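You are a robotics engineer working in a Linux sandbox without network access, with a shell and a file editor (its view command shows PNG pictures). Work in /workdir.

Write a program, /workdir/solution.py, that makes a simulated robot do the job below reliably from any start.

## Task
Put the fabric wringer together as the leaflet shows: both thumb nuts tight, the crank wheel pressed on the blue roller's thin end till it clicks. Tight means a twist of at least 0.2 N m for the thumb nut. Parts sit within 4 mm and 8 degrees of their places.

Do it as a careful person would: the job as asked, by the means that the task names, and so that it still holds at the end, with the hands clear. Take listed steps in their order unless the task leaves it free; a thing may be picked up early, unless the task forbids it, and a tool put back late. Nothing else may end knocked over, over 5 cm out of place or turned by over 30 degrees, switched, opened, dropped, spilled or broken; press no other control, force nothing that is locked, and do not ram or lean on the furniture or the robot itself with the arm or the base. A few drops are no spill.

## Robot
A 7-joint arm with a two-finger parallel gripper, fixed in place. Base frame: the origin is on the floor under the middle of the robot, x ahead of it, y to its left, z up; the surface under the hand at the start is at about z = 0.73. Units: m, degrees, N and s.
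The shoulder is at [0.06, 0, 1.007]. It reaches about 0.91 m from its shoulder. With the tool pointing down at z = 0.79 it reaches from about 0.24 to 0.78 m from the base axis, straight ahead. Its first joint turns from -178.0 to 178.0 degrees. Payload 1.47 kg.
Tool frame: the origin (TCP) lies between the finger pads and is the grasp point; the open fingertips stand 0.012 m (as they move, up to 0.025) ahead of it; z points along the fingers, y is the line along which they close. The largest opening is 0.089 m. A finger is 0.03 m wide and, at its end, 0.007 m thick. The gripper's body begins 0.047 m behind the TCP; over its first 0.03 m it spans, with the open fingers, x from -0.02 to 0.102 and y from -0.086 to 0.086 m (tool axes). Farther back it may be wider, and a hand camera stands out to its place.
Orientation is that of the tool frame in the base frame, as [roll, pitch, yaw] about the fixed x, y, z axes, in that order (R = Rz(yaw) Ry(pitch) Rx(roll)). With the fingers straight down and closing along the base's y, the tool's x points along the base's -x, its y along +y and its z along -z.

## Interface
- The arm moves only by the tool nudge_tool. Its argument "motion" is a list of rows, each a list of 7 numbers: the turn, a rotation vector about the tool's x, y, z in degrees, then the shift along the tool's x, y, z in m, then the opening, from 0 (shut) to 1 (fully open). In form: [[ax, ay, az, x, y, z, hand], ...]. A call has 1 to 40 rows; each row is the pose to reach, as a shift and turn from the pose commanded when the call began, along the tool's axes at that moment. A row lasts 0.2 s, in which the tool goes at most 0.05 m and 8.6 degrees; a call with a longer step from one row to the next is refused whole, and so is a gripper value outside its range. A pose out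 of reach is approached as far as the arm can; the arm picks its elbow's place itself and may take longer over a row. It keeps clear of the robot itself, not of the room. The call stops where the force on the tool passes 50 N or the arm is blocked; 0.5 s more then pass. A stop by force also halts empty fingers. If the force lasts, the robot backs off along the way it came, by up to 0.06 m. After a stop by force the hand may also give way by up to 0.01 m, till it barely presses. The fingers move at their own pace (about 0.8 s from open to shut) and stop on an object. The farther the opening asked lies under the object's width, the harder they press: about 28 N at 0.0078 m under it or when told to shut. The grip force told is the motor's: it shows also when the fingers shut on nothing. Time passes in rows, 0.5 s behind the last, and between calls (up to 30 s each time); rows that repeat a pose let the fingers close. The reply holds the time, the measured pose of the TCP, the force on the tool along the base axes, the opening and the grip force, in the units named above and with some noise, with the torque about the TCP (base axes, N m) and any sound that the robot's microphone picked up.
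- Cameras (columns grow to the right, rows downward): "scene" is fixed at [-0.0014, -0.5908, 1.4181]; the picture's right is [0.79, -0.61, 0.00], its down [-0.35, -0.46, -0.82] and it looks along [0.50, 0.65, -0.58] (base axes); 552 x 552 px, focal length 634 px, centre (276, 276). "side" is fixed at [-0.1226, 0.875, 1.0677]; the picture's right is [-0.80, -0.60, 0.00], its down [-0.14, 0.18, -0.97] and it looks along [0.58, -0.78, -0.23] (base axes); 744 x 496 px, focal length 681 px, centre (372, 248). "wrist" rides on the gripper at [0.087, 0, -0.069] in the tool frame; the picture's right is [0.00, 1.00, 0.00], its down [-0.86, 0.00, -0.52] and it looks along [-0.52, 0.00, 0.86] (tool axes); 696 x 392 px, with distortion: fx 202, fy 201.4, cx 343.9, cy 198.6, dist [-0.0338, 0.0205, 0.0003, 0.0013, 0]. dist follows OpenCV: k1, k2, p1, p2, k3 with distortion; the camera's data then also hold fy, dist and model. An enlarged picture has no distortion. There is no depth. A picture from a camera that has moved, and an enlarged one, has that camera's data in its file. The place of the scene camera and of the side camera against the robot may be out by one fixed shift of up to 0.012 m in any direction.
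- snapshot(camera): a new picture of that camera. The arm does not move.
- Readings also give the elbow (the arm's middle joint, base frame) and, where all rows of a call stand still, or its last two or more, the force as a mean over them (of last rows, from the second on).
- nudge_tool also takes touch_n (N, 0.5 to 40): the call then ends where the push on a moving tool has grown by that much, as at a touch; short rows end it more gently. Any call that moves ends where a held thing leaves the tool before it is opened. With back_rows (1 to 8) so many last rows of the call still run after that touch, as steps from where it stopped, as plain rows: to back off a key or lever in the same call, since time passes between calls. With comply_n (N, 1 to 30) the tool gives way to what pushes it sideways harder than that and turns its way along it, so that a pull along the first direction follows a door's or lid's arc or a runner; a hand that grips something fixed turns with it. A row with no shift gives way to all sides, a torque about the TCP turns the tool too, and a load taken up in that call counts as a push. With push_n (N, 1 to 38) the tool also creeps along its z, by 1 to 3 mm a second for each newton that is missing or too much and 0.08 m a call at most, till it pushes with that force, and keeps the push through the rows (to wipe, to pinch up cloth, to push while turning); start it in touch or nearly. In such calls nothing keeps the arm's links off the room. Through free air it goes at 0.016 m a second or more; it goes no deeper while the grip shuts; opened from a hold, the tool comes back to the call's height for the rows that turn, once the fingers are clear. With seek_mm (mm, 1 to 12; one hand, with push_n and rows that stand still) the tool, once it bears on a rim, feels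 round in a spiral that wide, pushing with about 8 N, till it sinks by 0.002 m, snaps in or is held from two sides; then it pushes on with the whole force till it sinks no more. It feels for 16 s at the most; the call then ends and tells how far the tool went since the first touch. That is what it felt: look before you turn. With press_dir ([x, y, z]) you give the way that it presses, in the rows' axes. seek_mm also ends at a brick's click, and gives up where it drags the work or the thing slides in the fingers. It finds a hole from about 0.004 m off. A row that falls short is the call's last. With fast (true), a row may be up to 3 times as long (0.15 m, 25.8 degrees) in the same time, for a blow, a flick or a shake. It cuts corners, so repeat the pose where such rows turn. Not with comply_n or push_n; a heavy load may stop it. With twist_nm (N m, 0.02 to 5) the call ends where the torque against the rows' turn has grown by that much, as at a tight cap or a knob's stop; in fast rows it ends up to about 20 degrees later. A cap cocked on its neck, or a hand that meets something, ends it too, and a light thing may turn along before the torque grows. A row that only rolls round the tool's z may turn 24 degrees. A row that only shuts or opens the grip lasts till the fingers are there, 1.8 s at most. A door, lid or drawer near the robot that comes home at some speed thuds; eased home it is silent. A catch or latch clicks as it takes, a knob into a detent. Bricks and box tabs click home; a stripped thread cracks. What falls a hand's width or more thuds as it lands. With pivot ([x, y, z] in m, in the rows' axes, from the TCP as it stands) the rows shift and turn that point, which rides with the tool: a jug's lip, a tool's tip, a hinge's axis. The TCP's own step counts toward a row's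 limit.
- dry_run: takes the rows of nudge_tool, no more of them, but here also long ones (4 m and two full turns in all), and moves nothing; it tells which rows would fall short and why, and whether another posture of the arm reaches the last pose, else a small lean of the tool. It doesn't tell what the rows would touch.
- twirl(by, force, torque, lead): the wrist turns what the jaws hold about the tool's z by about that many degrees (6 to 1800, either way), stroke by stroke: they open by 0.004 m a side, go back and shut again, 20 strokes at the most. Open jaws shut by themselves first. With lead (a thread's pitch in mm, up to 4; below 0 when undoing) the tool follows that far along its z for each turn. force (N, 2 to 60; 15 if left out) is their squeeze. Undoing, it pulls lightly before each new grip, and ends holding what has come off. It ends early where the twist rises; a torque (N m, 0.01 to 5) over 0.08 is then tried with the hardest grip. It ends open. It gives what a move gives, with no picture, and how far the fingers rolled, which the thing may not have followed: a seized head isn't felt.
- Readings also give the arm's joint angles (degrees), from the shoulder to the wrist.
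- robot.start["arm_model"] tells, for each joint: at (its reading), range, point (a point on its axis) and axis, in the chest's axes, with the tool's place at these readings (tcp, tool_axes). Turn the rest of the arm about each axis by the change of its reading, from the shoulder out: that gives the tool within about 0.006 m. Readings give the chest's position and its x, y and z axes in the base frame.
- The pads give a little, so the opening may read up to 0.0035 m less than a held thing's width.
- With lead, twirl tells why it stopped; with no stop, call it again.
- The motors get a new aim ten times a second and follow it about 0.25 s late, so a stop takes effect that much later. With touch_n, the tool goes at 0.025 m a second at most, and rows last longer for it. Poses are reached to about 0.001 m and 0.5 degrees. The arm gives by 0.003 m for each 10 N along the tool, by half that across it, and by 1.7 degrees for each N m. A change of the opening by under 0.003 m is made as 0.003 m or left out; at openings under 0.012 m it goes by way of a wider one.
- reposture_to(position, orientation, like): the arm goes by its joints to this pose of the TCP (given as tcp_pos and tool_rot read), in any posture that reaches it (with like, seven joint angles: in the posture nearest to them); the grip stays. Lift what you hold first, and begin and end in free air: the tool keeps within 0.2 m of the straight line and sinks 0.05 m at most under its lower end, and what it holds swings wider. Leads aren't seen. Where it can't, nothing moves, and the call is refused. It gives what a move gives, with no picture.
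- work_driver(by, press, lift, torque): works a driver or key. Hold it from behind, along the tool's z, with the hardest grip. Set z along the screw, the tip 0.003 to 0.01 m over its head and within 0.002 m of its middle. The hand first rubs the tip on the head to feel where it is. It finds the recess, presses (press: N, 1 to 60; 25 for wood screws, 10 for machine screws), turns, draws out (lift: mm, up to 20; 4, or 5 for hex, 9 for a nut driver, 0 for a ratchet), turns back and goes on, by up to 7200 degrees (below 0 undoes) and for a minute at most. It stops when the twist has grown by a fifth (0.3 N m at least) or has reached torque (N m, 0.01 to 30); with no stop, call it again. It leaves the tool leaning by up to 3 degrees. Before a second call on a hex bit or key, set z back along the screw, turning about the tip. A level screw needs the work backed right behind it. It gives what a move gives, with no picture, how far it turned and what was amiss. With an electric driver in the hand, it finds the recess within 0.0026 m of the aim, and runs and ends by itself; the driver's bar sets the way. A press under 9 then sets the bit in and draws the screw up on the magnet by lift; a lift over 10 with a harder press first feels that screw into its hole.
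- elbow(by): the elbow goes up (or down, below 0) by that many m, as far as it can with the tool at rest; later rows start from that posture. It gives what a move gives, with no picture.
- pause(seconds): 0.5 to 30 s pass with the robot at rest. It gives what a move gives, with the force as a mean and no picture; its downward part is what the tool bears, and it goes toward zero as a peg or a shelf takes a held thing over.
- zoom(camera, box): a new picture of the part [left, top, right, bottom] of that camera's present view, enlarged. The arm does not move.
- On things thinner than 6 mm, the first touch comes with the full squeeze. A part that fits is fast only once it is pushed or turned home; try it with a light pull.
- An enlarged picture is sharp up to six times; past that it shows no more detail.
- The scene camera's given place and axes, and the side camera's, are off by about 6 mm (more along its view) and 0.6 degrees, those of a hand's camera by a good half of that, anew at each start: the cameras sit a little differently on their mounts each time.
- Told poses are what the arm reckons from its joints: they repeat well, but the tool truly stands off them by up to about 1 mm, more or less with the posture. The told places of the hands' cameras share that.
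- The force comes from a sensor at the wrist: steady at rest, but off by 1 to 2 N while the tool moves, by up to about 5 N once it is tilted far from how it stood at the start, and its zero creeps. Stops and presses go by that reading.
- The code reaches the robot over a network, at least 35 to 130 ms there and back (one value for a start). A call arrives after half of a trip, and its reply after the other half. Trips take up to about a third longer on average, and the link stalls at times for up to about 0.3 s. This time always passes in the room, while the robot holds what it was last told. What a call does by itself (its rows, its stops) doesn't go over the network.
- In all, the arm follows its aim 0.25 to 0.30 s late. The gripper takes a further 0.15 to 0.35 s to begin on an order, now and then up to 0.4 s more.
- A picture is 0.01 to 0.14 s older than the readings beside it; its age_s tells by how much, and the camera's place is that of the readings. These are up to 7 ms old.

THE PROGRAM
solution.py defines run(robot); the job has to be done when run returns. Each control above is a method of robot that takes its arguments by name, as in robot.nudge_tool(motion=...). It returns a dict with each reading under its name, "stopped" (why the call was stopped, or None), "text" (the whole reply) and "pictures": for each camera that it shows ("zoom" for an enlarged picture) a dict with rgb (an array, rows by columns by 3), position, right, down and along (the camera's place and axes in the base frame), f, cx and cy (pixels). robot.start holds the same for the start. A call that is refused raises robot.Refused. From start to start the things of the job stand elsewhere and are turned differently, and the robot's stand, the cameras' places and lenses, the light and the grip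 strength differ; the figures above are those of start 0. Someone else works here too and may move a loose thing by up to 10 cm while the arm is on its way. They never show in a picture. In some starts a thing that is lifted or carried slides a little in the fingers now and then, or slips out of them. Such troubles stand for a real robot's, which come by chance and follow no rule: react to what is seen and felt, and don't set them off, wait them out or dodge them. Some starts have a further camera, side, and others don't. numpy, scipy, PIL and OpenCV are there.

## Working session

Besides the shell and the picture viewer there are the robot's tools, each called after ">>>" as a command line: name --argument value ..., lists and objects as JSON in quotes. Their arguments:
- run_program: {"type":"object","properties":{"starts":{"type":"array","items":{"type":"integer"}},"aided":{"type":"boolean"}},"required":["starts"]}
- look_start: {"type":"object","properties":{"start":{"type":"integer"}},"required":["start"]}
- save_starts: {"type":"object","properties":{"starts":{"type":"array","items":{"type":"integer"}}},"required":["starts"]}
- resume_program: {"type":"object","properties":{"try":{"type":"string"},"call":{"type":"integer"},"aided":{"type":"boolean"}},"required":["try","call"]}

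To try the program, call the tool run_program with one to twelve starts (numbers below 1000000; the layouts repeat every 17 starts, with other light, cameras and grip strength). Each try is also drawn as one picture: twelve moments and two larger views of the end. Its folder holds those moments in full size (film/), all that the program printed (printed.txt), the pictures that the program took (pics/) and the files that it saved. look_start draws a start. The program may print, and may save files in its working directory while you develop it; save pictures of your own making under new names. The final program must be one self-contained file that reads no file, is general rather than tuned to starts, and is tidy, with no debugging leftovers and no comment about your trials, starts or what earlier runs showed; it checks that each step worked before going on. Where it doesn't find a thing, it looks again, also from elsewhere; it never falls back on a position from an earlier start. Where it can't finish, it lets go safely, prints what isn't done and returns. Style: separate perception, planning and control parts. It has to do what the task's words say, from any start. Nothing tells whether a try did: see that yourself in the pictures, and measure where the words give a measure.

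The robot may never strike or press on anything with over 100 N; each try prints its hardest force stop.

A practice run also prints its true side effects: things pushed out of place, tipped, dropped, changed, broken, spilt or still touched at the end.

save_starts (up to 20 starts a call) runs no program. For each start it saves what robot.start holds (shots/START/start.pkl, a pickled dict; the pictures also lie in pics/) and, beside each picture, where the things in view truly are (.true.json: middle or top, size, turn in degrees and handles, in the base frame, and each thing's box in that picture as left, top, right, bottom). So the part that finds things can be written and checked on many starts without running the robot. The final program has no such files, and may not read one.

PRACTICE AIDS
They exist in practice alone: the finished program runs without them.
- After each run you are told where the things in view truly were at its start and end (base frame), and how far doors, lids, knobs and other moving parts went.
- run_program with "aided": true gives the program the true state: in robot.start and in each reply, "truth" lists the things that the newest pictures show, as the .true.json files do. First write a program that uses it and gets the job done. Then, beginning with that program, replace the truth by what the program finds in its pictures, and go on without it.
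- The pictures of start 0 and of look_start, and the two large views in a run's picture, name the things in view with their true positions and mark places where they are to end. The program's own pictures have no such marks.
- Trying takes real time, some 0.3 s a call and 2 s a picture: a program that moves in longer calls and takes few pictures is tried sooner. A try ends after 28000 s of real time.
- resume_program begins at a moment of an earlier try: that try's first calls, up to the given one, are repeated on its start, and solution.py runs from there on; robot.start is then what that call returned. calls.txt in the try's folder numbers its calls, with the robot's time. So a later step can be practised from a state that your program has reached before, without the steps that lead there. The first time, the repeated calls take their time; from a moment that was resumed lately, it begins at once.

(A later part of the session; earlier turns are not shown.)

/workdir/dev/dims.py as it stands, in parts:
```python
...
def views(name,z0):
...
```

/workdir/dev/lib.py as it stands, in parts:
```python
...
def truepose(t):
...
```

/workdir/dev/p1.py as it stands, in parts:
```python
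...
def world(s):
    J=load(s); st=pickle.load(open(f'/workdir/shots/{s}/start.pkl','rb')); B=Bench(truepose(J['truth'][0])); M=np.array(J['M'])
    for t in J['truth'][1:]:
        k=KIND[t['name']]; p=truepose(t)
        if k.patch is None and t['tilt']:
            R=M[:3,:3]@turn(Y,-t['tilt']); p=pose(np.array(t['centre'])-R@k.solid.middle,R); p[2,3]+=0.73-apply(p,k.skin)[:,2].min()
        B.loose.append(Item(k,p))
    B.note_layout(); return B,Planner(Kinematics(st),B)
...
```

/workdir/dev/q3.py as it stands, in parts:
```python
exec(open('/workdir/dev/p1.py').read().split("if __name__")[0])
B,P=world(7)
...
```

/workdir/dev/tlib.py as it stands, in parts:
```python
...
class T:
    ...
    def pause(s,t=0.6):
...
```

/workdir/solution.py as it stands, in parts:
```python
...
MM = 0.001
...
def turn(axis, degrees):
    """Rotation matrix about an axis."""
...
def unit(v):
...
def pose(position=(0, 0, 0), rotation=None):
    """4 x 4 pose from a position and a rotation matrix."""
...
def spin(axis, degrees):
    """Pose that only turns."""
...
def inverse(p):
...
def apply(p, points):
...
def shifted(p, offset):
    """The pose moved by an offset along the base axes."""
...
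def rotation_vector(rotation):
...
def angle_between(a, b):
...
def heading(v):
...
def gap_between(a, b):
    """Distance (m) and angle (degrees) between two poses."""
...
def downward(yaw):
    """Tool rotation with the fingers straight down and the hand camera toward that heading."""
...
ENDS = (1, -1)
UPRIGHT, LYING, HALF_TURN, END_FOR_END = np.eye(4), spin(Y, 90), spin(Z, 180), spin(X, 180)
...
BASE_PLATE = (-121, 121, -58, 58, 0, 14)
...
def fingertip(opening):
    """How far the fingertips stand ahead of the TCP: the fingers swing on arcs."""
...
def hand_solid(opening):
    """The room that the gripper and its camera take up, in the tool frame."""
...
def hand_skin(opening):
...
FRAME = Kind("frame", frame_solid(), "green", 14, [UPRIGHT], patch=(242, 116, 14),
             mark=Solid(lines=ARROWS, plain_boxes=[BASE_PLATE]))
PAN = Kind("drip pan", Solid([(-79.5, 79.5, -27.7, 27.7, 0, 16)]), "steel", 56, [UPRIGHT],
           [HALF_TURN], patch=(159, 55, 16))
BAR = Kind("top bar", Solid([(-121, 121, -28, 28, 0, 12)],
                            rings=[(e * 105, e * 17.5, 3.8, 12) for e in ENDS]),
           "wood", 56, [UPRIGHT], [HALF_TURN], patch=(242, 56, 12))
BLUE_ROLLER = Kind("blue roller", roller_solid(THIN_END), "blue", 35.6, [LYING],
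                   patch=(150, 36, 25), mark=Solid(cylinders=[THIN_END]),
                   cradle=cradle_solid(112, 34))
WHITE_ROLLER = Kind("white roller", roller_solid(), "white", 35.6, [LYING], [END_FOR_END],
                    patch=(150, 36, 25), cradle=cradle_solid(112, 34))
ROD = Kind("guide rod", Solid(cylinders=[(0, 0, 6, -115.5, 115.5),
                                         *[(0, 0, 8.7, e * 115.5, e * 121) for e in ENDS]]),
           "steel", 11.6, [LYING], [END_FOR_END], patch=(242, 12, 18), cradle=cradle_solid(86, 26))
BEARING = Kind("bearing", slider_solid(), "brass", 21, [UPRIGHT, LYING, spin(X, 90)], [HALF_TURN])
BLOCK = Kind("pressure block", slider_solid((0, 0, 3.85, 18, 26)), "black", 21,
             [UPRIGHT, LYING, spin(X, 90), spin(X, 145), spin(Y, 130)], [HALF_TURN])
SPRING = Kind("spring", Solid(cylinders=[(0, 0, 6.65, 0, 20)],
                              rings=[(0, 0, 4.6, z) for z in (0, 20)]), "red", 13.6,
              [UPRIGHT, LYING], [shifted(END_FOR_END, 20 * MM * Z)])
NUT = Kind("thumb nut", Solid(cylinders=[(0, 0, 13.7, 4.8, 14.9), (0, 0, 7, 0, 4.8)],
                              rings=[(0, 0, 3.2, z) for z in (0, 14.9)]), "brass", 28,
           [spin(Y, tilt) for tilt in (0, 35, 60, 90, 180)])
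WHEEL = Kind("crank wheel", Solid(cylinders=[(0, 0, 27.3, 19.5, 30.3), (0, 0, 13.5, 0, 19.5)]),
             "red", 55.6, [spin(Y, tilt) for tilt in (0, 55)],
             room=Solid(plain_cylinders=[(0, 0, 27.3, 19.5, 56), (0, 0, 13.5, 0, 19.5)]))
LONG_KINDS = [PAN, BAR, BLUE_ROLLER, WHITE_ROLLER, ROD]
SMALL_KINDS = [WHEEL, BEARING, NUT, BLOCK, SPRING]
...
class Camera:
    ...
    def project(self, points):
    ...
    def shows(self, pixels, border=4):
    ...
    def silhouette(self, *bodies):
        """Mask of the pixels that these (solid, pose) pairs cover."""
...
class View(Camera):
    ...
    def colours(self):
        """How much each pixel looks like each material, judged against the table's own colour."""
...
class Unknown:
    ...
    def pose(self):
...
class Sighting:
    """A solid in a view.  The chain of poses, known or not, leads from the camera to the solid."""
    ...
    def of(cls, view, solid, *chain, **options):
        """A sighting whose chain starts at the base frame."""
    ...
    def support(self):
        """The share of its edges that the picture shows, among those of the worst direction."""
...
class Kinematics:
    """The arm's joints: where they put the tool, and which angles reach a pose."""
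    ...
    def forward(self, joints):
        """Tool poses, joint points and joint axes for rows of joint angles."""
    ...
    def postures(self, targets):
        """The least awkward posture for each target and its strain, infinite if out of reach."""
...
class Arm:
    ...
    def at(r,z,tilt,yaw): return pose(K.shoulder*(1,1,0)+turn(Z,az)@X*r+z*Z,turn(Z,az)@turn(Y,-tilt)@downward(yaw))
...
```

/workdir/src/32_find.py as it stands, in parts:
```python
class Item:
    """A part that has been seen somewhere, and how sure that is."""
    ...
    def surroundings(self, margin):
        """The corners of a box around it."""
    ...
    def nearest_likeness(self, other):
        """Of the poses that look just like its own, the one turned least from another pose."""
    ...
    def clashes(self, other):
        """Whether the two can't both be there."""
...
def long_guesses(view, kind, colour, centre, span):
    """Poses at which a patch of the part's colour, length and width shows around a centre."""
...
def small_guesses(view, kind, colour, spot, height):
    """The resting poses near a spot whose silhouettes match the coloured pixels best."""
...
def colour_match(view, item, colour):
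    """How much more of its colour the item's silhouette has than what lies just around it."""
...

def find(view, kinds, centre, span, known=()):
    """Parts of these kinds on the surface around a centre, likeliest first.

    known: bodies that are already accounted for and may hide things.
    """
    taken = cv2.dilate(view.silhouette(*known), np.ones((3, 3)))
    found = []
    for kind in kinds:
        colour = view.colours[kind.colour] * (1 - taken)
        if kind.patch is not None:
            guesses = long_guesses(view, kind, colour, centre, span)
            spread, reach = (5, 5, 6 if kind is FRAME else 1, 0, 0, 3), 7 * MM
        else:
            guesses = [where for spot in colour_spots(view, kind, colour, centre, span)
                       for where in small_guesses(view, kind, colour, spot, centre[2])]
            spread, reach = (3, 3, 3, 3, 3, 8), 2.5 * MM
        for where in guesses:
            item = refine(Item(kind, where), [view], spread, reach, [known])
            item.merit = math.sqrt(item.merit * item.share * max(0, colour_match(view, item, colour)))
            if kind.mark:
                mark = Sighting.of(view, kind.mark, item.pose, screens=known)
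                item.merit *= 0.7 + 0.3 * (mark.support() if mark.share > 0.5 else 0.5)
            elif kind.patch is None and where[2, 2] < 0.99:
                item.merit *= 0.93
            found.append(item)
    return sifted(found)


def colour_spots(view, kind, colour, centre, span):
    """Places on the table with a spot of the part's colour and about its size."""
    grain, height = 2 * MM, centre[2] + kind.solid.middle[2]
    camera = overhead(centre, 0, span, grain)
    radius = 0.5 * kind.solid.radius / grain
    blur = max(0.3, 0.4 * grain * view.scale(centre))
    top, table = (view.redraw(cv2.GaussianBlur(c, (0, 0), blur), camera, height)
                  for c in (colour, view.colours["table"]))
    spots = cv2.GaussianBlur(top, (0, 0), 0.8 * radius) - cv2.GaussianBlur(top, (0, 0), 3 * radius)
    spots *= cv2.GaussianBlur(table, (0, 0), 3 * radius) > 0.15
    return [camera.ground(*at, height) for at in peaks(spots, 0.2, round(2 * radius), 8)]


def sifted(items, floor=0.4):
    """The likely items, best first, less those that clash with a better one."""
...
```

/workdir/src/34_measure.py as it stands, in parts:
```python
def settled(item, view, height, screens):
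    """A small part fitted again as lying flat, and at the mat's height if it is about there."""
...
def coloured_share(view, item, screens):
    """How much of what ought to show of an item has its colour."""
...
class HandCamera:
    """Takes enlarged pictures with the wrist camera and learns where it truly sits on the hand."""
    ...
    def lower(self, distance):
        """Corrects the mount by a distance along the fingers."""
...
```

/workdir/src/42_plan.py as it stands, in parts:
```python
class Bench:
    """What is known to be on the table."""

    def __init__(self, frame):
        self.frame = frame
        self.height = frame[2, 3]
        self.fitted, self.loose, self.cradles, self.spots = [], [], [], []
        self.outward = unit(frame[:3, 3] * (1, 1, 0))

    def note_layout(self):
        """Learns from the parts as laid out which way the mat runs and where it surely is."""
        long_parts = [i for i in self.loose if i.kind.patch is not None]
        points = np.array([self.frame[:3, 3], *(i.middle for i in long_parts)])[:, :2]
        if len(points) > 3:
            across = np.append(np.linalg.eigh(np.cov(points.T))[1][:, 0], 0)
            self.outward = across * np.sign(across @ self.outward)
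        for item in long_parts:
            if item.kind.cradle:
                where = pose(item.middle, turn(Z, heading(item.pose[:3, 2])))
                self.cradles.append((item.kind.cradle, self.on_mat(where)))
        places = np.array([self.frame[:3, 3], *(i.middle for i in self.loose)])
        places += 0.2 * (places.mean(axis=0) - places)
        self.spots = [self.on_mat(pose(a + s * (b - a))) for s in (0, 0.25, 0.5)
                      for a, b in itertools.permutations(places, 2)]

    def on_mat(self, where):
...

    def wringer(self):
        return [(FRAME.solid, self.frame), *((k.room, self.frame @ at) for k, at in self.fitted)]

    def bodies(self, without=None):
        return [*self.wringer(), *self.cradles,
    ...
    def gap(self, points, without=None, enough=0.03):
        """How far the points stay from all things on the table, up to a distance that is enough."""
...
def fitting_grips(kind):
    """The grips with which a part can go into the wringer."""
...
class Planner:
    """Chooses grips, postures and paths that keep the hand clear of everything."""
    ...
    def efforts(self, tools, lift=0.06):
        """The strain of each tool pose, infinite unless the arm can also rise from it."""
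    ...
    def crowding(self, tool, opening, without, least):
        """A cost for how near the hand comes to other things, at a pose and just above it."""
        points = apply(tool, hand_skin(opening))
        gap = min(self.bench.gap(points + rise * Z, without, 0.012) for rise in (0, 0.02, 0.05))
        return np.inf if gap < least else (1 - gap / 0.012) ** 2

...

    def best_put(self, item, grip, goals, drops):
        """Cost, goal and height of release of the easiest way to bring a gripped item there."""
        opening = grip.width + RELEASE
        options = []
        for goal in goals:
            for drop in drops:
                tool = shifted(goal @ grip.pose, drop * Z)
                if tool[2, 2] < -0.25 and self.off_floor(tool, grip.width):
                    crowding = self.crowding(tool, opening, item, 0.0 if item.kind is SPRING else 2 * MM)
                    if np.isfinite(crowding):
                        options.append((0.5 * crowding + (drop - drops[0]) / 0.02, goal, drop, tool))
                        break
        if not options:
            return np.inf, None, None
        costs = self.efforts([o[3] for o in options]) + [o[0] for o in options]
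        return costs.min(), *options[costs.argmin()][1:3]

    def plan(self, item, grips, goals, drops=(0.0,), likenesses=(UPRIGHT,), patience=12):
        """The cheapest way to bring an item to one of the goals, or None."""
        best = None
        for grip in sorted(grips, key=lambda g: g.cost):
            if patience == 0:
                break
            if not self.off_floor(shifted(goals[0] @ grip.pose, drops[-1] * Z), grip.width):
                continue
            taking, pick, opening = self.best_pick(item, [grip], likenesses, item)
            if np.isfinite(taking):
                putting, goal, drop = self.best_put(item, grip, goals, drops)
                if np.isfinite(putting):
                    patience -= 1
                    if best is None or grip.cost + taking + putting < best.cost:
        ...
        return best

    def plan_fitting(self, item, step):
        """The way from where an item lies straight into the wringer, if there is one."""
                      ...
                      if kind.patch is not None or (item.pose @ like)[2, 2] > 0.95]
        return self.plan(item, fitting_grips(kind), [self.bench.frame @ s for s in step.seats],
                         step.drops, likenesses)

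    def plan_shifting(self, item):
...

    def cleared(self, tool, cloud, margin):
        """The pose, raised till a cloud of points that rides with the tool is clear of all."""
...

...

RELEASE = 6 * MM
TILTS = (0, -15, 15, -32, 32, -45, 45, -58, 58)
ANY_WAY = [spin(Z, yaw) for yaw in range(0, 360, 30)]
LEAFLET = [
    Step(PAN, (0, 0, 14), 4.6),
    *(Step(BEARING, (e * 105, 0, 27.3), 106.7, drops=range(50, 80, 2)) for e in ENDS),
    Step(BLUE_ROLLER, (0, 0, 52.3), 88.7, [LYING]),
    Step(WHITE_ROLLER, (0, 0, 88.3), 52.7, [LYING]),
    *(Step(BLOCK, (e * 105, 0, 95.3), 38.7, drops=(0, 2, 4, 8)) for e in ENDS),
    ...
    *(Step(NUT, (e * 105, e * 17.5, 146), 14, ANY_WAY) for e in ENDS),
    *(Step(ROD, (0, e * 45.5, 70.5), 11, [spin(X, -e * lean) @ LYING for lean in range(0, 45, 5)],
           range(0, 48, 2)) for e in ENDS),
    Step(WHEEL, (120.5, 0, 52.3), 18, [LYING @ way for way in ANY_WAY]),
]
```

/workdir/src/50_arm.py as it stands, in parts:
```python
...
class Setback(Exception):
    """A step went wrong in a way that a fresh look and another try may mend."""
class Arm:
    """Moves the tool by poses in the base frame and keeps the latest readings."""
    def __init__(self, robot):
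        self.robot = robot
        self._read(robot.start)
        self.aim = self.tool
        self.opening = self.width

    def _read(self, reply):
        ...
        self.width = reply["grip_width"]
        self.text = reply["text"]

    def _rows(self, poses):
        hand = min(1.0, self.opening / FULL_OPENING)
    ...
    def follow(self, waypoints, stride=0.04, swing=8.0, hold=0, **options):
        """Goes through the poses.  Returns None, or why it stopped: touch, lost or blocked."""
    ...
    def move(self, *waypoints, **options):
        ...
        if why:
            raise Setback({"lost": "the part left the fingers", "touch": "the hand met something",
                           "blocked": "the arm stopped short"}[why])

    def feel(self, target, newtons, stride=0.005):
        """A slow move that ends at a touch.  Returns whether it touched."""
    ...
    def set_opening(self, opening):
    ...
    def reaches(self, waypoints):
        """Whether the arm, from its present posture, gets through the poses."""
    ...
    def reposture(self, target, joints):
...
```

```bash
cd /workdir && python - <<'E'
p='src/42_plan.py'; s=open(p).read()
a=s.index("    def cleared(self"); 
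s=s[:a]+'''    def cleared(self, tool, cloud):
        """The pose, raised till a cloud of points that rides with the tool is clear of all."""
        while True:
            points = apply(tool, cloud)
            room = min(self.bench.gap(points, None, self.MARGIN),
                       points[:, 2].min() - self.bench.height)
            if room > self.MARGIN - 0.1 * MM:
                return tool
            tool = shifted(tool, max(self.MARGIN - room, 5 * MM) * Z)

    def within_reach(self, tool, cloud):
        """The nearest pose in free air that the arm reaches, found on the way to its shoulder."""
        outward = unit((tool[:3, 3] - self.kinematics.shoulder) * (1, 1, 0))
        away = (tool[:3, 3] - self.kinematics.shoulder) @ outward
        for change in np.arange(0, 0.3, 0.015) * np.sign(0.4 - away):
            free = self.cleared(shifted(tool, change * outward), cloud)
            if np.isfinite(self.efforts([free], 0.02)[0]):
                return free
        return None

    def path(self, start, joints, end, end_joints, cloud):
        """Waypoints that rise over whatever lies between two poses, and turn as the joints do."""
        turned = np.abs(end_joints - joints)[4:].max()
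        count = math.ceil(max(1, gap_between(start, end)[0] / 0.025, turned / 12))
        shares = np.linspace(0, 1, count + 1)
        guides = self.kinematics.forward(joints + np.outer(shares, end_joints - joints))[0]
        ends = np.array([start[:3, 3], end[:3, 3]]) - guides[[0, -1], :3, 3] * (1, 1, 0)
        poses = [pose(guide[:3, 3] * (1, 1, 0) + ends[0] + s * (ends[1] - ends[0]), guide[:3, :3])
                 for s, guide in zip(shares, guides)]
        poses[0], poses[-1] = start, end
        heights = np.array([self.cleared(p, cloud)[2, 3] for p in poses])
        heights = np.minimum(np.maximum.accumulate(heights),
                             np.maximum.accumulate(heights[::-1])[::-1])
        heights = ndimage.maximum_filter1d(heights, 3, mode="nearest")
        return [shifted(p, (h - p[2, 3]) * Z) for p, h in zip(poses, heights)] + [end]


def viewpoint(camera, point, yaw, distance, aside=15, lean=0):
    """The tool pose from which a point lies that far from the hand camera.

    aside: the angle from the fingers' direction to the point.  lean: how far the fingers point
    away from straight down, toward the camera's side.
    """
    rotation = downward(yaw) @ turn(Y, lean)
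    return pose(point - rotation @ (camera.told[:3, 3] + distance * turn(Y, -aside) @ Z), rotation)


class Step:
    """One line of the leaflet: a part and its place in the frame (millimetres).

    entry: how far from its place it first meets the frame.  turns: the ways round in which it
    may go there.  drops: how far above its place it may be let go, the best first.  way: the
    direction from which it comes.
    """

    def __init__(self, kind, place, entry, turns=(UPRIGHT,), drops=(0,), way=Z):
        self.kind, self.entry, self.drops, self.way = kind, entry * MM, np.array(drops) * MM, way
        self.seats = [pose(np.array(place) * MM) @ t for t in turns]


'''+s[s.index("RELEASE = 6 * MM"):]
s=s.replace("Step(WHEEL, (120.5, 0, 52.3), 18, [LYING @ way for way in ANY_WAY]),","Step(WHEEL, (120.5, 0, 52.3), 17, [LYING @ way for way in ANY_WAY], way=X),")
s=s.replace("for rise in (0, 0.02, 0.05))","for rise in (0, 0.02, 0.05, 0.1))")
s=s.replace("""    *(Step(ROD, (0, e * 45.5, 70.5), 11, [spin(X, -e * lean) @ LYING for lean in range(0, 45, 5)],
           range(0, 48, 2)) for e in ENDS),
""","""    *(Step(ROD, (0, e * 45.5, 70.5), 11,
           [pose(e * max(0, 20 - lean) / 4 * MM * Y) @ spin(X, -e * lean) @ LYING
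            for lean in (40, 35, 30, 25, 20, 15, 12, 9, 6)], range(0, 50, 2)) for e in ENDS),
""")
s=s.replace("""        return self.plan(item, fitting_grips(kind), [self.bench.frame @ s for s in step.seats],
                         step.drops, likenesses)
""","""        return self.plan(item, fitting_grips(kind), [self.bench.frame @ s for s in step.seats],
                         step.drops, likenesses)
""")
open(p,'w').write(s)

p='src/50_arm.py'; s=open(p).read()
s=s.replace('''        self.text = reply["text"]
''','''        self.text = reply["text"]
        self.sounds += [line for line in self.text.splitlines() if line.startswith("heard")]
''')
s=s.replace('''        self.robot = robot
        self._read(robot.start)
''','''        self.robot, self.sounds = robot, []
        self._read(robot.start)
''')
s+='''
    def rest(self):
        """Stands still for a moment, for a steady reading of the force."""
        self._read(self.robot.pause(seconds=0.5))

    def twirl(self, degrees, lead, torque):
        """Screws on what is between the fingers.  Returns whether the torque was reached."""
        reply = self.robot.twirl(by=degrees, lead=lead, torque=torque)
        self._read(reply)
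        self.aim, self.opening = self.tool, self.width
        return "rose to the torque" in (reply["stopped"] or "")
'''
open(p,'w').write(s)
E
cat > src/52_move.py <<'E'


class Hand:
    """Takes the hand, and the part in it, through free air and up to things."""

    def __init__(self, arm, planner):
        self.arm, self.planner = arm, planner
        self.load = None

    def body(self):
        return hand_solid(round(self.arm.width, 4)), self.arm.tool

    def bodies(self):
        """The hand and its load, as things that hide others."""
        loads = [(self.load.kind.room, self.arm.tool @ self.load.pose)] if self.load else []
        return [self.body(), *loads]

    def cloud(self):
        """Points on the hand and its load, in the tool frame."""
        points = hand_skin(round(max(self.arm.width, self.arm.opening), 3))
        if self.load:
            points = np.vstack([points, apply(self.load.pose, self.load.kind.skin)])
        return points

    def move(self, *waypoints, stride=0.04):
        self.arm.move(*waypoints, stride=min(stride, 0.03) if self.load else stride, hold=1)
        if self.load and self.arm.width < self.load.kind.across / 2:
            raise Setback("the part left the fingers")

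    def free_pose(self, tool):
        """The nearest pose that is clear of all things and within reach."""
        free = self.planner.within_reach(tool, self.cloud())
        if free is None:
            raise Setback("a place is out of reach")
        return free

    def _path(self, end):
        joints, strain = self.planner.kinematics.postures([end])
        if not np.isfinite(strain[0]):
            raise Setback("a place is out of reach")
        return self.planner.path(self.arm.aim, self.arm.joints, end, joints[0], self.cloud())

    def _aloft(self, tool):
        """The same turn of the tool, high up where the arm can swing freely."""
        shoulder = self.planner.kinematics.shoulder
        outward = unit((tool[:3, 3] - shoulder) * (1, 1, 0))
        wrist = shoulder * (1, 1, 0) + 0.42 * outward + (self.planner.bench.height + 0.32) * Z
        return pose(wrist + 0.15 * tool[:3, 2] * (1, 1, 0), tool[:3, :3])

    def swing(self, end):
        """Goes by the arm's joints, from high up, to a pose that is high up too."""
        joints, strain = self.planner.kinematics.postures([end])
        if not np.isfinite(strain[0]):
            raise Setback("a place is out of reach")
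        self.arm.reposture(end, joints[0])

    def travel(self, end):
        """Goes to a pose over everything between; changes the arm's posture if it has to."""
        path = self._path(end)
        if not self.arm.reaches(path):
            self.rise()
            self.arm.follow([shifted(self._aloft(self.arm.aim), -0.1 * Z), self._aloft(self.arm.aim)])
            self.swing(self._aloft(end))
            path = self._path(end)
        self.move(*path)

    def rise(self):
        """Goes straight up till it is clear of all things."""
        self.arm.follow([self.planner.cleared(self.arm.aim, self.cloud())], stride=0.02)

    def let_go(self):
        """Opens the fingers a little and draws them back."""
        self.load = None
        self.arm.set_opening(self.arm.width + RELEASE + 0.5 * MM)
        self.arm.follow([self.arm.aim @ pose(-0.02 * Z)], stride=0.007)
        self.rise()

    def pick(self, item, plan):
        """From just above: lowers the fingers round a part, closes them and lifts it."""
        above = shifted(plan.pick, 0.03 * Z)
        self.move(shifted(above, max(0, self.arm.aim[2, 3] - above[2, 3]) * Z), above)
        self.arm.feel(plan.pick, 4)
        if self.arm.tool[2, 3] > plan.pick[2, 3] + 2.5 * MM:
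            raise Setback("the fingers met something on the way down")
        self.arm.set_opening(0)
        if not -4 * MM < self.arm.width - plan.grip.width < 2 * MM:
            self.arm.set_opening(plan.opening)
            raise Setback("the fingers didn't close on the part")
        self.load = Item(item.kind, inverse(plan.grip.pose))
        self.planner.bench.loose.remove(item)
        self.move(shifted(self.arm.aim, 0.02 * Z), stride=0.007)
E
cat > src/60_scout.py <<'E'


# ======================================================================================
# The job
# ======================================================================================

TABLE_HEIGHT = 0.73


class Scout:
    """Takes the hand camera to where things can be seen, and keeps the bench up to date."""

    def __init__(self, hand, camera):
        self.hand, self.arm, self.camera = hand, hand.arm, camera
        self.planner, self.bench = hand.planner, hand.planner.bench
        self.shoulder = self.planner.kinematics.shoulder
        self.doubted = []

    def look(self, points):
        return self.camera.look(self.arm.tool, points)

    def look_around(self, centre, radius):
        return self.look(centre + radius * np.array([X, Y, -X, -Y]) @ self.arm.tool[:3, :3].T)

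    def on_bench(self, azimuth, radius):
        """The point of the mat's plane at that azimuth and distance from the shoulder."""
        return self.shoulder * (1, 1, 0) + radius * turn(Z, azimuth) @ X + self.bench.height * Z

    def stand(self, point, yaw, distance, aside=15, lean=0):
        tool = viewpoint(self.camera, point, yaw, distance, aside, lean)
        self.hand.travel(self.hand.free_pose(tool))

    def screens(self, without=None):
        """All that may hide a part from the hand camera."""
        return [*self.hand.bodies(), *self.bench.wringer(),
                *(item.body for item in self.bench.loose if item is not without)]

    # The frame

    def frame_near(self, centre, span):
        """The frame's pose, if it shows around a point from where the hand stands."""
        centre = centre * (1, 1, 0) + self.bench.height * Z
        view = self.look_around(centre + 0.05 * Z, span / 2)
        found = find(view, [FRAME], centre, span + 0.1, self.hand.bodies())
        return found[0].pose if found else None

    def find_frame(self):
        """Looks over the table from high up till it has seen the frame."""
        first = heading(self.arm.tool[:3, 3] - self.shoulder)
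        for azimuth in np.clip(first + np.array([0, 45, -45, 90, -90]), -130, 130):
            centre = self.on_bench(azimuth, 0.45)
            self.hand.swing(viewpoint(self.camera, centre, azimuth, 0.46, 20, 15))
            view = self.look_around(centre, 1.0)
            for spot in colour_spots(view, FRAME, view.colours["green"], centre, 1.4)[:2]:
                self.stand(spot, heading(spot - self.shoulder), 0.37, 20, 15)
                frame = self.frame_near(spot, 0.4)
                if frame is not None:
                    return frame
        raise Setback("the frame is nowhere to be seen")

    def calibrate(self, frame):
        """Looks at the frame from three sides, to learn the camera's mount and the frame's pose."""
        across = heading(frame[:3, 1] * np.sign(frame[:3, 1] @ (frame[:3, 3] - self.shoulder)))
        looks = []
        for yaw in (across + 75, across, across - 75):
            self.stand(frame[:3, 3], yaw, 0.34, 12)
            view = self.look(Item(FRAME, frame).surroundings(0.02))
            looks.append((view, self.hand.body()))
        frame = self.camera.calibrate(looks, frame)
        if frame is None:
            raise Setback("the frame doesn't show as expected")
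        self.bench.place_frame(frame, frame[2, 3])

    def touch_base(self):
        """Feels for the frame's base plate, which tells the height that the pictures leave open."""
        frame = self.bench.frame
        across = heading(frame[:3, 1] * np.sign(frame[:3, 1] @ (frame[:3, 3] - self.shoulder)))
        touch = pose(apply(frame, (BASE_PLATE[5] * MM + fingertip(0.02)) * Z), downward(across))
        self.arm.opening = 0.02
        self.hand.travel(shifted(touch, 0.18 * Z))
        self.hand.move(shifted(touch, 0.025 * Z))
        if not self.arm.feel(shifted(touch, -0.02 * Z), 3, 0.003):
            raise Setback("the frame isn't where it was seen")
        error = self.arm.tool[2, 3] - touch[2, 3]
        self.hand.move(shifted(touch, 0.18 * Z))
        self.camera.lower(-error)
        self.bench.place_frame(frame, frame[2, 3] + error)

    def track_frame(self, view):
        """Measures the frame's pose anew.  Returns whether it is still about where it was."""
        screens = [*self.hand.bodies(), *self.bench.wringer()[1:]]
        seen = Item(FRAME, self.bench.on_mat(self.bench.frame))
        for reach in (4 * MM, 2 * MM):
            seen = refine(seen, [view], (4, 4, 1, 0, 0, 1.5), reach, [screens])
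        if seen.merit > 0.5:
            self.bench.frame = seen.pose
        return seen.merit > 0.5

    def refind_frame(self):
        """Looks for a frame that has been moved, from one side after another."""
        centre = self.bench.frame[:3, 3]
        for yaw in heading(centre - self.shoulder) + np.array([0, 60, -60]):
            self.stand(centre, yaw, 0.38, 15, 10)
            frame = self.frame_near(centre, 0.5)
            if frame is not None:
                self.bench.frame = frame
                if self.track_frame(self.look(Item(FRAME, frame).surroundings(0.01))):
                    return
        raise Setback("the frame is nowhere to be seen")

    # The loose parts

    def note(self, view, kinds, centre, span):
        """Adds the parts that a view shows to those that are known."""
        for group in ([k for k in kinds if k in LONG_KINDS], [k for k in kinds if k is WHEEL],
                      [k for k in kinds if k in SMALL_KINDS and k is not WHEEL]):
            known = [*self.hand.bodies(), *self.bench.wringer(),
                     *(i.body for i in self.bench.loose
                       if i.merit > 0.55 and i.kind.solid.radius > 0.035 and i.kind not in group)]
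            found = find(view, group, centre, span, known) if group else []
            for item in found:
                if any(item.kind is d.kind and item.clashes(d) for d in self.doubted):
                    item.merit = min(item.merit, 0.41)
            self.bench.take_in(found)

    def survey(self, kinds, least=0, first=None):
        """Looks down from one station after another till enough parts of these kinds are known."""
        frame = self.bench.frame[:3, 3] - self.shoulder
        azimuth, radius = heading(frame), np.hypot(*frame[:2])
        stations = [self.on_bench(azimuth + math.degrees(aside / radius), radius + out)
                    for out, aside in SURVEY]
        for count, centre in enumerate(stations if first is None else [first, *stations]):
            if count >= least and not any(self.bench.lacks(kind) for kind in kinds):
                return
            self.stand(centre, heading(centre - self.shoulder), 0.42, 15, 15)
            self.note(self.look_around(centre, 0.2), kinds, centre, 0.8)

    def confirm(self, item):
        """Measures a loose part from close by; forgets it if it isn't there."""
        kind, centre = item.kind, self.bench.on_mat(pose(item.middle))[:3, 3]
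        view, screens = self.look(item.surroundings(0.025)), self.screens(item)
        kinds = [k for k in SMALL_KINDS if k.colour == kind.colour] if kind in SMALL_KINDS else [kind]
        again = refine(item, [view], (3, 3, 3, 2, 2, 5), 3 * MM, [screens])
        guesses = [] if again.merit > 0.85 else [i.pose for i in ()]
        found = find(view, kinds, centre, 2 * kind.solid.radius + 0.06, screens, [item])
        found = [i for i in found if np.linalg.norm(i.middle - item.middle) < 0.03 and i.merit > 0.5]
        if not found or found[0].kind is not kind:
            self.bench.loose.remove(item)
            self.doubted.append(item)
            self.bench.take_in(found[:1])
            raise Setback("it isn't where it was seen")
        seen = found[0]
        if kind in SMALL_KINDS:
            seen = settled(seen, view, self.bench.height, screens)
        item.pose, item.merit = seen.nearest_likeness(item.pose), max(seen.merit, 0.9)
        for other in self.bench.loose:
            if other is not item and view.shows(view.project(other.surroundings(0))).all():
                again = refine(other, [view], (2, 2, 0.5, 0, 0, 4), 3 * MM, [self.screens(other)])
                if again.merit > 0.6 and again.share > 0.7:
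                    other.pose = again.pose

    # The parts in the wringer

    def vantages(self, item):
        """Tool poses from which much of a fitted part shows, the best first."""
        cloud, here, options = self.hand.cloud(), heading(self.arm.tool[:3, 0]), []
        middle = self.bench.frame[:3, 3] * (1, 1, 0) + item.middle * Z
        for turned, inward in itertools.product((0, 90, -90, 180), (0, 0.7)):
            point = item.middle + inward * (middle - item.middle)
            tool = self.planner.cleared(viewpoint(self.camera, point, here + turned, 0.22), cloud)
            share = Sighting.of(self.camera.at(tool), *item.body, screens=self.bench.wringer()).share
            options.append((abs(turned) / 300 - 2 * share, tool))
        costs = self.planner.efforts([o[1] for o in options], 0.02) / 4 + [o[0] for o in options]
        return [options[i][1] for i in np.argsort(costs) if np.isfinite(costs[i])]

    def sight_fitted(self, step, seat):
        """The part of a step as it shows at or near its seat, or None."""
        expected = Item(step.kind, self.bench.frame @ seat)
        for tool in self.vantages(expected)[:2]:
            self.hand.travel(tool)
            view = self.look(expected.surroundings(0.04))
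            if not self.track_frame(view):
                continue
            screens = [*self.hand.bodies(), *self.bench.wringer()]
            way = self.bench.frame[:3, :3] @ step.way
            found = []
            for rise in np.arange(0, step.entry + 8 * MM, 4 * MM):
                guess = Item(step.kind, shifted(self.bench.frame @ seat, rise * way))
                seen = refine(guess, [view], (2, 2, 1.5, 3, 3, 3), 3 * MM, [screens])
                seen.merit = math.sqrt(seen.merit * coloured_share(view, seen, screens))
                if seen.merit > 0.7 and not found:
                    return seen
                found.append(seen)
            best = max(found, key=lambda item: item.merit + 0.1 * (item is found[0]))
            if best.merit > 0.45:
                return best
        return None


SURVEY = [(-0.09, -0.28), (-0.09, 0), (-0.09, 0.28), (0.03, 0.15), (0.03, -0.15), (-0.22, -0.15),
          (-0.22, 0.15), (-0.05, 0.5), (-0.05, -0.5)]
E
python - <<'E'
p='/workdir/src/60_scout.py'; s=open(p).read()
s=s.replace("""        again = refine(item, [view], (3, 3, 3, 2, 2, 5), 3 * MM, [screens])
        guesses = [] if again.merit > 0.85 else [i.pose for i in ()]
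""","")
open(p,'w').write(s)

p='/workdir/src/32_find.py'; s=open(p).read()
a=s.index("def find(view"); b=s.index("def colour_spots")
s=s[:a]+'''def find(view, kinds, centre, span, known=(), hints=()):
    """Parts of these kinds on the surface around a centre, likeliest first.

    known: bodies that are already accounted for and may hide things.  hints: items to try too.
    """
    taken = cv2.dilate(view.silhouette(*known), np.ones((3, 3)))
    found = []
    for kind in kinds:
        colour = view.colours[kind.colour] * (1 - taken)
        if kind.patch is not None:
            guesses = long_guesses(view, kind, colour, centre, span)
            spread, reach = (5, 5, 6 if kind is FRAME else 2, 0, 0, 3), 7 * MM
        else:
            guesses = [where for spot in colour_spots(view, kind, colour, centre, span)
                       for where in small_guesses(view, kind, colour, spot, centre[2])]
            spread, reach = (3, 3, 3, 3, 3, 8), 2.5 * MM
        for where in guesses + [hint.pose for hint in hints if hint.kind is kind]:
            item = refine(Item(kind, where), [view], spread, reach, [known])
            item.merit = math.sqrt(item.merit * item.share * max(0, colour_match(view, item, colour)))
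            if kind.mark:
                mark = Sighting.of(view, kind.mark, item.pose, screens=known)
                item.merit *= 0.7 + 0.3 * (mark.support() if mark.share > 0.5 else 0.5)
            elif kind.patch is None and where[2, 2] < 0.99:
                item.merit *= 0.93
            found.append(item)
    return sifted(found)


'''+s[b:]
open(p,'w').write(s)

p='/workdir/src/42_plan.py'; s=open(p).read()
a=s.index("    def __init__(self, frame):"); b=s.index("    def note_layout(self):")
s=s[:a]+'''    def __init__(self, height):
        self.height, self.frame, self.outward, self.limit = height, None, X, np.inf
        self.fitted, self.loose, self.cradles, self.spots = [], [], [], []

    def place_frame(self, frame, height):
        self.height = height
        self.frame = self.on_mat(frame)
        self.outward = unit(frame[:3, 3] * (1, 1, 0))

    def wanted(self, kind):
        """How many parts of a kind are still to be fitted."""
        return sum(s.kind is kind for s in LEAFLET) - sum(k is kind for k, _ in self.fitted)

    def lacks(self, kind):
        return sum(i.kind is kind and i.merit > 0.52 for i in self.loose) < self.wanted(kind)

    def take_in(self, found):
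        """Keeps the likeliest of the known and the newly seen parts, as many as are wanted."""
        items = [i for i in sifted(self.loose + found) if i.middle @ self.outward < self.limit]
        self.loose = [item for n, item in enumerate(items)
                      if sum(i.kind is item.kind for i in items[:n]) < self.wanted(item.kind)]

'''+s[b:]
s=s.replace('''        for item in long_parts:
            if item.kind.cradle:''','''            self.limit = (points @ self.outward[:2]).max() + 0.07
            self.take_in([])
        for item in long_parts:
            if item.kind.cradle:''')
s=s.replace('''    def wringer(self):
        return [(FRAME.solid''','''    def wringer(self):
        if self.frame is None:
            return []
        return [(FRAME.solid''')
open(p,'w').write(s)
E
cat > src/70_job.py <<'E'


class Assembly:
    """Fits the parts one by one, checks each, and tries again after a setback."""

    TRIES = 8
    TAPS = np.array([(0, 0), (0, 0), (1, 0), (-1, 0), (0, 1), (0, -1), (1, 1), (-1, -1), (1, -1),
                     (-1, 1)]) * 0.9 * MM
    THREAD, PITCH_MM, TIGHT = 6 * MM, 1.0, 0.35

    def __init__(self, robot):
        self.arm = Arm(robot)
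        self.bench = Bench(TABLE_HEIGHT)
        self.planner = Planner(Kinematics(robot.start), self.bench)
        self.hand = Hand(self.arm, self.planner)
        self.scout = Scout(self.hand, HandCamera(robot, self.arm.tool))
        self.plan, self.origin = None, None

    def persist(self, name, action):
        """Does a thing, anew after each setback, till it works or has failed too often."""
        for attempt in range(1, self.TRIES + 1):
            try:
                return action(attempt)
            except Setback as setback:
                print(f"{name}: {setback}")
                self.recover()
        raise Setback(f"{name}: given up")

    def recover(self):
        """Gets the hand clear, and takes note if it has lost its part."""
        if self.hand.load and self.arm.width < self.hand.load.kind.across / 2:
            self.hand.load = None
        self.hand.rise()

    def get_ready(self, _):
        self.scout.calibrate(self.scout.find_frame())
        self.scout.touch_base()
        self.scout.survey(LONG_KINDS + SMALL_KINDS, least=3)
        self.bench.note_layout()

    # Taking and setting down

    def approach(self, item, plan):
        """Hovers over a part and looks.  Returns whether the plan still suits what it sees."""
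        self.arm.opening = plan.opening
        self.hand.travel(self.hand.free_pose(shifted(plan.pick @ pose(-0.05 * Z), 0.025 * Z)))
        before = item.pose
        self.scout.confirm(item)
        distance, angle = gap_between(before, item.pose)
        plan.pick = item.pose @ inverse(before) @ plan.pick
        return distance < 8 * MM and angle < 7 and self.planner.suits(item, plan)

    def take(self, item, planning):
        """Picks a part up as a planning function says.  Returns whether there was a way."""
        for _ in range(4):
            plan = planning(item)
            if plan is None:
                return False
            if self.approach(item, plan):
                self.plan, self.origin = plan, item.pose @ inverse(item.pose) @ plan.pick @ inverse(plan.grip.pose)
                self.hand.pick(item, plan)
                return True
        raise Setback("the part doesn't keep still")

    def measure_load(self):
        load = self.hand.load
        view = self.scout.look(apply(self.arm.tool, load.surroundings(0.01)))
        self.hand.load = measure_load(view, load, self.arm.tool, self.hand.body())

    def set_down(self, goal):
        """Puts the part that is in the fingers down at a pose on the mat."""
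        self.hand.travel(self.hand.free_pose(shifted(goal @ inverse(self.hand.load.pose), 0.04 * Z)))
        self.measure_load()
        load = self.hand.load
        tool = goal @ inverse(load.pose)
        self.hand.move(shifted(tool, self.arm.aim[2, 3] * Z - tool[2, 3] * Z), shifted(tool, 0.012 * Z))
        self.arm.feel(shifted(tool, -3 * MM * Z), 3, 0.002)
        self.bench.loose.append(Item(load.kind, goal))
        self.hand.let_go()

    def fetch(self, step):
        """Gets a part for the step into the fingers, held so that it can go into its place."""
        kind = step.kind
        for _ in range(5):
            if not any(item.kind is kind for item in self.bench.loose):
                self.scout.survey([kind], first=self.bench.on_mat(self.arm.tool)[:3, 3])
            items = [item for item in self.bench.loose if item.kind is kind]
            if not items:
                raise Setback("it is nowhere to be seen")
            plans = {item: self.planner.plan_fitting(item, step) for item in items}
            item = min(items, key=lambda i: plans[i].cost - i.merit if plans[i] else np.inf)
            if self.take(item, lambda i: self.planner.plan_fitting(i, step)):
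                return
            if kind in LONG_KINDS or not self.take(item, self.planner.plan_shifting):
                raise Setback("the hand can't get at it")
            self.set_down(self.plan.goal)
        raise Setback("it doesn't come to lie so that it can be fitted")

    # Fitting

    def tool_at(self, step, seat, rise):
        """The tool pose that holds the part that far out from its seat."""
        return self.bench.frame @ shifted(seat, rise * step.way) @ inverse(self.hand.load.pose)

    def rise_of(self, step, seat):
        """How far out from its seat the part in the fingers is."""
        where = inverse(self.bench.frame) @ self.arm.tool @ self.hand.load.pose
        return (where[:3, 3] - seat[:3, 3]) @ step.way

    def sight(self, step, seat):
        """Measures the frame and the part in the fingers in one picture."""
        load = self.hand.load
        points = [apply(self.arm.tool, load.surroundings(0.01)),
                  Item(load.kind, self.bench.frame @ seat).surroundings(0.05)]
        view = self.scout.look(np.vstack(points))
        self.hand.load = measure_load(view, load, self.arm.tool, self.hand.body())
        if not self.scout.track_frame(view):
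            self.scout.refind_frame()
            raise Setback("the frame has been moved")

    def line_up(self, step):
        """Brings the part to just before its entry.  Returns its seat and height of release."""
        load, grip = self.hand.load, self.plan.grip
        _, goal, drop = self.planner.best_put(None, load.kind, grip,
                                              [self.bench.frame @ s for s in step.seats], step.drops)
        if goal is None:
            raise Setback("the hand can't get it to its place")
        seat = inverse(self.bench.frame) @ goal
        start = max(step.entry, drop) + 0.012
        near = self.tool_at(step, seat, start)
        lowest = apply(near @ load.pose, load.kind.skin)[:, 2].min()
        top = self.bench.height + FRAME.solid.bounds[1, 2] + 0.015
        self.hand.travel(self.hand.free_pose(shifted(near, max(0, top - lowest) * Z)))
        self.sight(step, seat)
        near = self.tool_at(step, seat, start)
        self.hand.move(shifted(near, max(0, self.arm.aim[2, 3] - near[2, 3]) * Z), near, stride=0.02)
        self.sight(step, seat)
        return seat, drop

    def enter(self, step, seat, stop):
        """Taps the part at its entry till it goes in, and lowers it to a height over its seat."""
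        across = np.cross(step.way, Y), Y
        for number, tap in enumerate(self.TAPS):
            aimed = shifted(seat, tap @ across)
            self.hand.move(self.tool_at(step, aimed, max(step.entry, stop) + 4 * MM), stride=0.005)
            if number:
                self.sight(step, seat)
                self.hand.move(self.tool_at(step, aimed, max(step.entry, stop) + 4 * MM))
            force, torque = self.arm.force, self.arm.torque
            inside = max(step.entry - 5 * MM, stop - 1.5 * MM)
            touched = self.arm.feel(self.tool_at(step, aimed, inside), 2.5, 0.002)
            if inside > stop:
                if touched or np.linalg.norm(self.arm.torque - torque) > 0.15:
                    continue
                end = stop - 1.5 * MM * (stop == 0 or step.kind is NUT)
                self.arm.feel(self.tool_at(step, aimed, end), 4, 0.004)
            if self.rise_of(step, seat) < stop + 2 * MM:
                return
        raise Setback("it doesn't go into its place")

    def tighten(self, seat):
        """Turns the nut that sits on its stud down till it is tight."""
        self.hand.load = None
        self.arm.set_opening(NUT.across + 8 * MM)
        grip = pose(apply(self.bench.frame @ seat, self.THREAD * Z), turn(Z, heading(self.arm.aim[:3, 0])))
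        self.hand.move(grip @ pose(self.plan.grip.pose[:3, 3], downward(0)))
        start = self.arm.tool[2, 3]
        for _ in range(5):
            if self.arm.twirl(1080, self.PITCH_MM, self.TIGHT):
                if start - self.arm.tool[2, 3] < self.THREAD / 2:
                    raise Setback("it binds before it is down")
                return
        raise Setback("it doesn't come tight")

    def press_on(self, step, seat):
        """Pushes the wheel onto the roller's thin end till it clicks."""
        self.arm.sounds.clear()
        for number, tap in enumerate(self.TAPS):
            aimed = shifted(seat, tap @ (Z, Y))
            self.hand.move(self.tool_at(step, aimed, step.entry + 5 * MM), stride=0.005)
            self.arm.feel(self.tool_at(step, aimed, step.entry - 8 * MM), 4, 0.002)
            if self.rise_of(step, seat) > step.entry - 6.5 * MM and not self.arm.sounds:
                continue
            for newtons in (4, 6, 6, 6, 6):
                if not any("snap" in sound for sound in self.arm.sounds):
                    self.arm.feel(self.tool_at(step, aimed, -6 * MM), newtons, 0.002)
            self.hand.move(self.tool_at(step, aimed, 0), stride=0.002)
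            if any("snap" in sound for sound in self.arm.sounds):
                return
        raise Setback("it doesn't click")

    def check(self, step):
        """Looks whether the part sits in its place; if it lies near it, it counts as loose."""
        seat = step.seats[0]
        seen = self.scout.sight_fitted(step, seat)
        if seen is None:
            raise Setback("it isn't in its place")
        where = seen.nearest_likeness(self.bench.frame @ seat)
        distance, angle = gap_between(self.bench.frame @ seat, where)
        if distance > 3 * MM or angle > (2.5 if step.kind in LONG_KINDS else 7):
            self.bench.loose.append(seen)
            raise Setback("it doesn't sit right")
        self.bench.fitted.append((step.kind, seat))

    def fit(self, step, attempt):
        if self.hand.load and attempt % 3 == 0:
            self.set_down(self.origin)
        if not self.hand.load:
            self.fetch(step)
        seat, drop = self.line_up(step)
        if step.kind is WHEEL:
            self.press_on(step, seat)
        elif step.kind is NUT:
            self.enter(step, seat, self.THREAD)
            self.tighten(seat)
        else:
            self.enter(step, seat, drop)
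        self.hand.let_go()
        self.check(step)

    def withdraw(self):
        """Sets down what is still in the fingers and takes the hand away."""
        if self.hand.load:
            self.set_down(self.origin)
        self.hand.rise()
        self.hand.travel(self.hand.aloft(self.arm.aim))


def run(robot):
    assembly = Assembly(robot)
    try:
        assembly.persist("frame", assembly.get_ready)
        for step in LEAFLET:
            assembly.persist(step.kind.name, functools.partial(assembly.fit, step))
        print("The wringer is assembled.")
    except Setback:
        missing = LEAFLET[len(assembly.bench.fitted):]
        print("Not fitted:", ", ".join(step.kind.name for step in missing))
    try:
        assembly.withdraw()
    except Setback as setback:
        print(f"Withdrawing: {setback}")
E
python - <<'E'
p='/workdir/src/42_plan.py'; s=open(p).read()
s=s.replace("def best_put(self, item, grip, goals, drops):","def best_put(self, item, kind, grip, goals, drops):")
s=s.replace("0.0 if item.kind is SPRING","0.0 if kind is SPRING")
s=s.replace("self.best_put(item, grip, goals, drops)","self.best_put(item, item.kind, grip, goals, drops)")
s=s.replace('''    def plan_fitting(self''','''    def suits(self, item, plan):
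        """Whether a plan's pick is still clear of the things around the item."""
        return np.isfinite(self.crowding(plan.pick, plan.opening, item, 1 * MM))

    def plan_fitting(self''')
open(p,'w').write(s)
p='/workdir/src/52_move.py'; s=open(p).read()
s=s.replace("_aloft","aloft")
open(p,'w').write(s)
p='/workdir/src/70_job.py'; s=open(p).read()
s=s.replace("item.pose @ inverse(item.pose) @ plan.pick @ inverse(plan.grip.pose)","plan.pick @ inverse(plan.grip.pose)")
open(p,'w').write(s)
p='/workdir/dev/p1.py'; s=open(p).read()
s=s.replace("B=Bench(truepose(J['truth'][0]));","B=Bench(.739); B.place_frame(truepose(J['truth'][0]),.739);")
open(p,'w').write(s)
E
cat > dev/debug.py <<'E'


# ---------------- development logging ----------------
import time as _time, pickle as _pickle, traceback as _tb, sys as _sys, os as _os
np.set_printoptions(precision=1,suppress=True,linewidth=200)
class _D: log=None; n=0; A=None; truth=None; views=[]; t=0; robot=None
def L(*a): print(f'{_D.n} {_D.t:.0f}s',*a,file=_D.log,flush=True)
_KIND={'wringer frame':FRAME,'drip pan':PAN,'blue drive roller':BLUE_ROLLER,'white roller':WHITE_ROLLER,'top bar':BAR,'brass bearing':BEARING,'pressure block':BLOCK,'red spring':SPRING,'guide rod':ROD,'thumb nut':NUT,'crank wheel':WHEEL}
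class _Robot:
    def __init__(s,r): s.r=r; s.start=r.start; s.Refused=r.Refused
    def __getattr__(s,name):
        def call(**k):
            r=getattr(s.r,name)(**k); _D.n+=1; _D.t=r.get('time_s',_D.t)
            if name=='zoom':
                if 'truth' in r: _D.truth=r['truth'] if isinstance(r['truth'],list) else r['truth']['things']
                z=r['pictures']['zoom']; A=_D.A
                _D.views.append(dict(n=_D.n,pic={q:z[q] for q in z if q!='rgb'},tool=A.arm.tool,width=A.arm.width,mount=A.scout.camera.mount,balance=A.scout.camera.balance,frame=A.bench.frame,height=A.bench.height,
                  fitted=[(q.name,p) for q,p in A.bench.fitted],loose=[(i.kind.name,i.pose,i.merit) for i in A.bench.loose],load=A.hand.load and (A.hand.load.kind.name,A.hand.load.pose),truth=_D.truth,by=_sys._getframe(3).f_code.co_name))
            odd=[l for l in r.get('text','').split('\n') if l.startswith('heard') or 'out of reach' in l]
            if (r.get('stopped') and 'as much as was asked' not in r['stopped']) or (odd and name!='dry_run'): L('  !',name,r.get('stopped'),*odd)
            if name=='dry_run' and 'every row is in reach' not in r['text']: L('  dry',r['text'][:160])
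            return r
        return call
def _true(kind,near):
    c=[t for t in _D.truth or [] if _KIND.get(t['name']) is kind]
    if not c: return ''
    t=min(c,key=lambda t:np.linalg.norm(t['centre']-near)); return f"true{(t['centre']-near)*1e3} tilt{t['tilt']}"
def _wrap(cls,name,after=None,before=None):
    f=getattr(cls,name) if cls else globals()[name]
    def g(*a,**k):
        b=before(*a,**k) if before else None
        r=f(*a,**k)
        if after: after(r,b,*a,**k)
        return r
    setattr(cls,name,g) if cls else globals().__setitem__(name,g)
def _d(a,b): m=inverse(a)@b; return f'{m[:3,3]*1e3}{rotation_vector(m[:3,:3])}'
def _tilt(T): return round(angle_between(T[:3,2],-Z))
def _fr(s):
    p=inverse(_D.A.bench.frame)@s.tool if _D.A.bench.frame is not None else s.tool
    return p[:3,3]*1e3
_wrap(Scout,'calibrate',lambda r,b,s,f:L('calib',_d(np.eye(4),s.camera.mount),s.bench.frame[:3,3]*1e3))
_wrap(Scout,'touch_base',lambda r,b,s:L('touch',_d(np.eye(4),s.camera.mount),s.bench.frame[:3,3]*1e3))
_wrap(Scout,'survey',lambda r,b,s,*a,**k:L('survey',*[f'{i.kind.name.split()[-1]}{i.merit*100:.0f}' for i in s.bench.loose]))
_wrap(Scout,'confirm',lambda r,b,s,i:L(' confirm',i.kind.name,f'pic{len(_D.views)-1}',_d(b,i.pose),'up',round(i.pose[2,2],2),'z',round((i.pose[2,3]-s.bench.height)*1e3,1),_true(i.kind,i.middle)),lambda s,i:i.pose)
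_wrap(None,'find',lambda r,b,v,kinds,*a,**k:L('  find',*[f'{i.kind.name.split()[-1]}{i.merit*100:.0f}' for i in r]))
_wrap(None,'measure_load',lambda r,b,v,l,*a:L('  load',f'pic{len(_D.views)-1}',round(r.merit,2),_d(pose(.015*Z),r.pose@inverse(l.pose)@pose(.015*Z))))
_refine=refine
def refine(item,*a,**k):
    r=_refine(item,*a,**k); _D.last=r; return r
_wrap(Scout,'track_frame',lambda r,b,s,v:L('  frame',f'pic{len(_D.views)-1}',round(_D.last.merit,2),_d(b,_D.last.pose)),lambda s,v:s.bench.frame)
_wrap(Scout,'sight_fitted',lambda r,b,s,st,seat:L(' fitted',st.kind.name,r and (round(r.merit,2),_d(s.bench.frame@pose(seat[:3,3]),r.nearest_likeness(s.bench.frame@seat)@inverse(pose(rotation=seat[:3,:3])))),_true(st.kind,apply(s.bench.frame@seat,st.kind.solid.middle))))
_wrap(Arm,'feel',lambda r,b,s,t,*a:L('  feel',r,'from',b[0],'at',_fr(s),'off',_D.A.bench.frame[:3,:3].T@(s.tool[:3,3]-t[:3,3])*1e3,'F',s.force-b[1],'T',np.round((s.torque-b[2])*100),'w',s.width),lambda s,t,*a:(_D.A.bench.frame[:3,:3].T@(s.tool[:3,3]-s.aim[:3,3])*1e3,s.force,s.torque))
_wrap(Arm,'twirl',lambda r,b,s,*a:L('  twirl',r,_fr(s),s.text.split('fingers rolled')[-1][:30].replace('\n',' ')))
_wrap(Arm,'reposture',lambda r,b,s,*a:L('  reposture',s.joints))
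_wrap(Hand,'pick',None,lambda s,i,p:L(' pick',i.kind.name,'cost',round(p.cost,1),'tilt',_tilt(p.pick),_tilt(p.goal@p.grip.pose),'drop',round(p.drop*1e3),'open',round(p.opening*1e3),s.arm.joints.round()))
_wrap(Assembly,'fit',None,lambda s,st,n:L('STEP',st.kind.name,n))
_wrap(Assembly,'recover',None,lambda s:L('SETBACK',_sys.exc_info()[1],[f.name for f in _tb.extract_tb(_sys.exc_info()[2]) if f.name!='g'][1:]))
_init=Assembly.__init__
def _i(s,r): _init(s,r); _D.A=s
Assembly.__init__=_i
_run=run
def run(robot):
    _D.log=open('log.txt','w'); t0=_time.time()
    try: _run(_Robot(robot))
    finally:
        _pickle.dump(_D.views,open('views.pkl','wb')); print('real',round(_time.time()-t0),'cpu',round(_time.process_time()))
E
cat > dev/build.sh <<'E'
cd /workdir; if [ "$1" = clean ]; then cat src/*.py > solution.py; else cat src/*.py dev/debug.py $1 > solution.py; fi; python -m py_compile solution.py && rm -rf __pycache__
E
bash dev/build.sh; (OMP_NUM_THREADS=1 python dev/p1.py 15 &  OMP_NUM_THREADS=1 python dev/p1.py 11; wait)
```

```text
15 21s pan0.9 bea0.9 bea1.9n rol0.8 rol1.8(t20>0) blo0.5d2 blo1.4d2 spr0.4 spr0.4 bar0.5 nut0.4 nut1.0 rod NONE rod2.5(t0>15)d22 whe1.2(t45>45)
11 28s pan0.9 bea1.1 bea<shift 0.8 t0>0>1.1 rol0.6 rol0.8 blo0.5d2 blo2.7(t15>15)d2n spr0.3 spr0.7 bar0.5 nut0.3 nut0.3 rod2.7(t0>15)d22 rod2.6(t0>15)d22 whe1.3(t45>45)
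```

```bash
cd /workdir && python - <<'E'
p='/workdir/src/70_job.py'; s=open(p).read()
s=s.replace("if self.rise_of(step, seat) < stop + 2 * MM:","if self.rise_of(step, seat) < stop + (1.2 if step.kind is SPRING else 2) * MM:")
open(p,'w').write(s)
E
bash dev/build.sh
```

```text
(no output)
```

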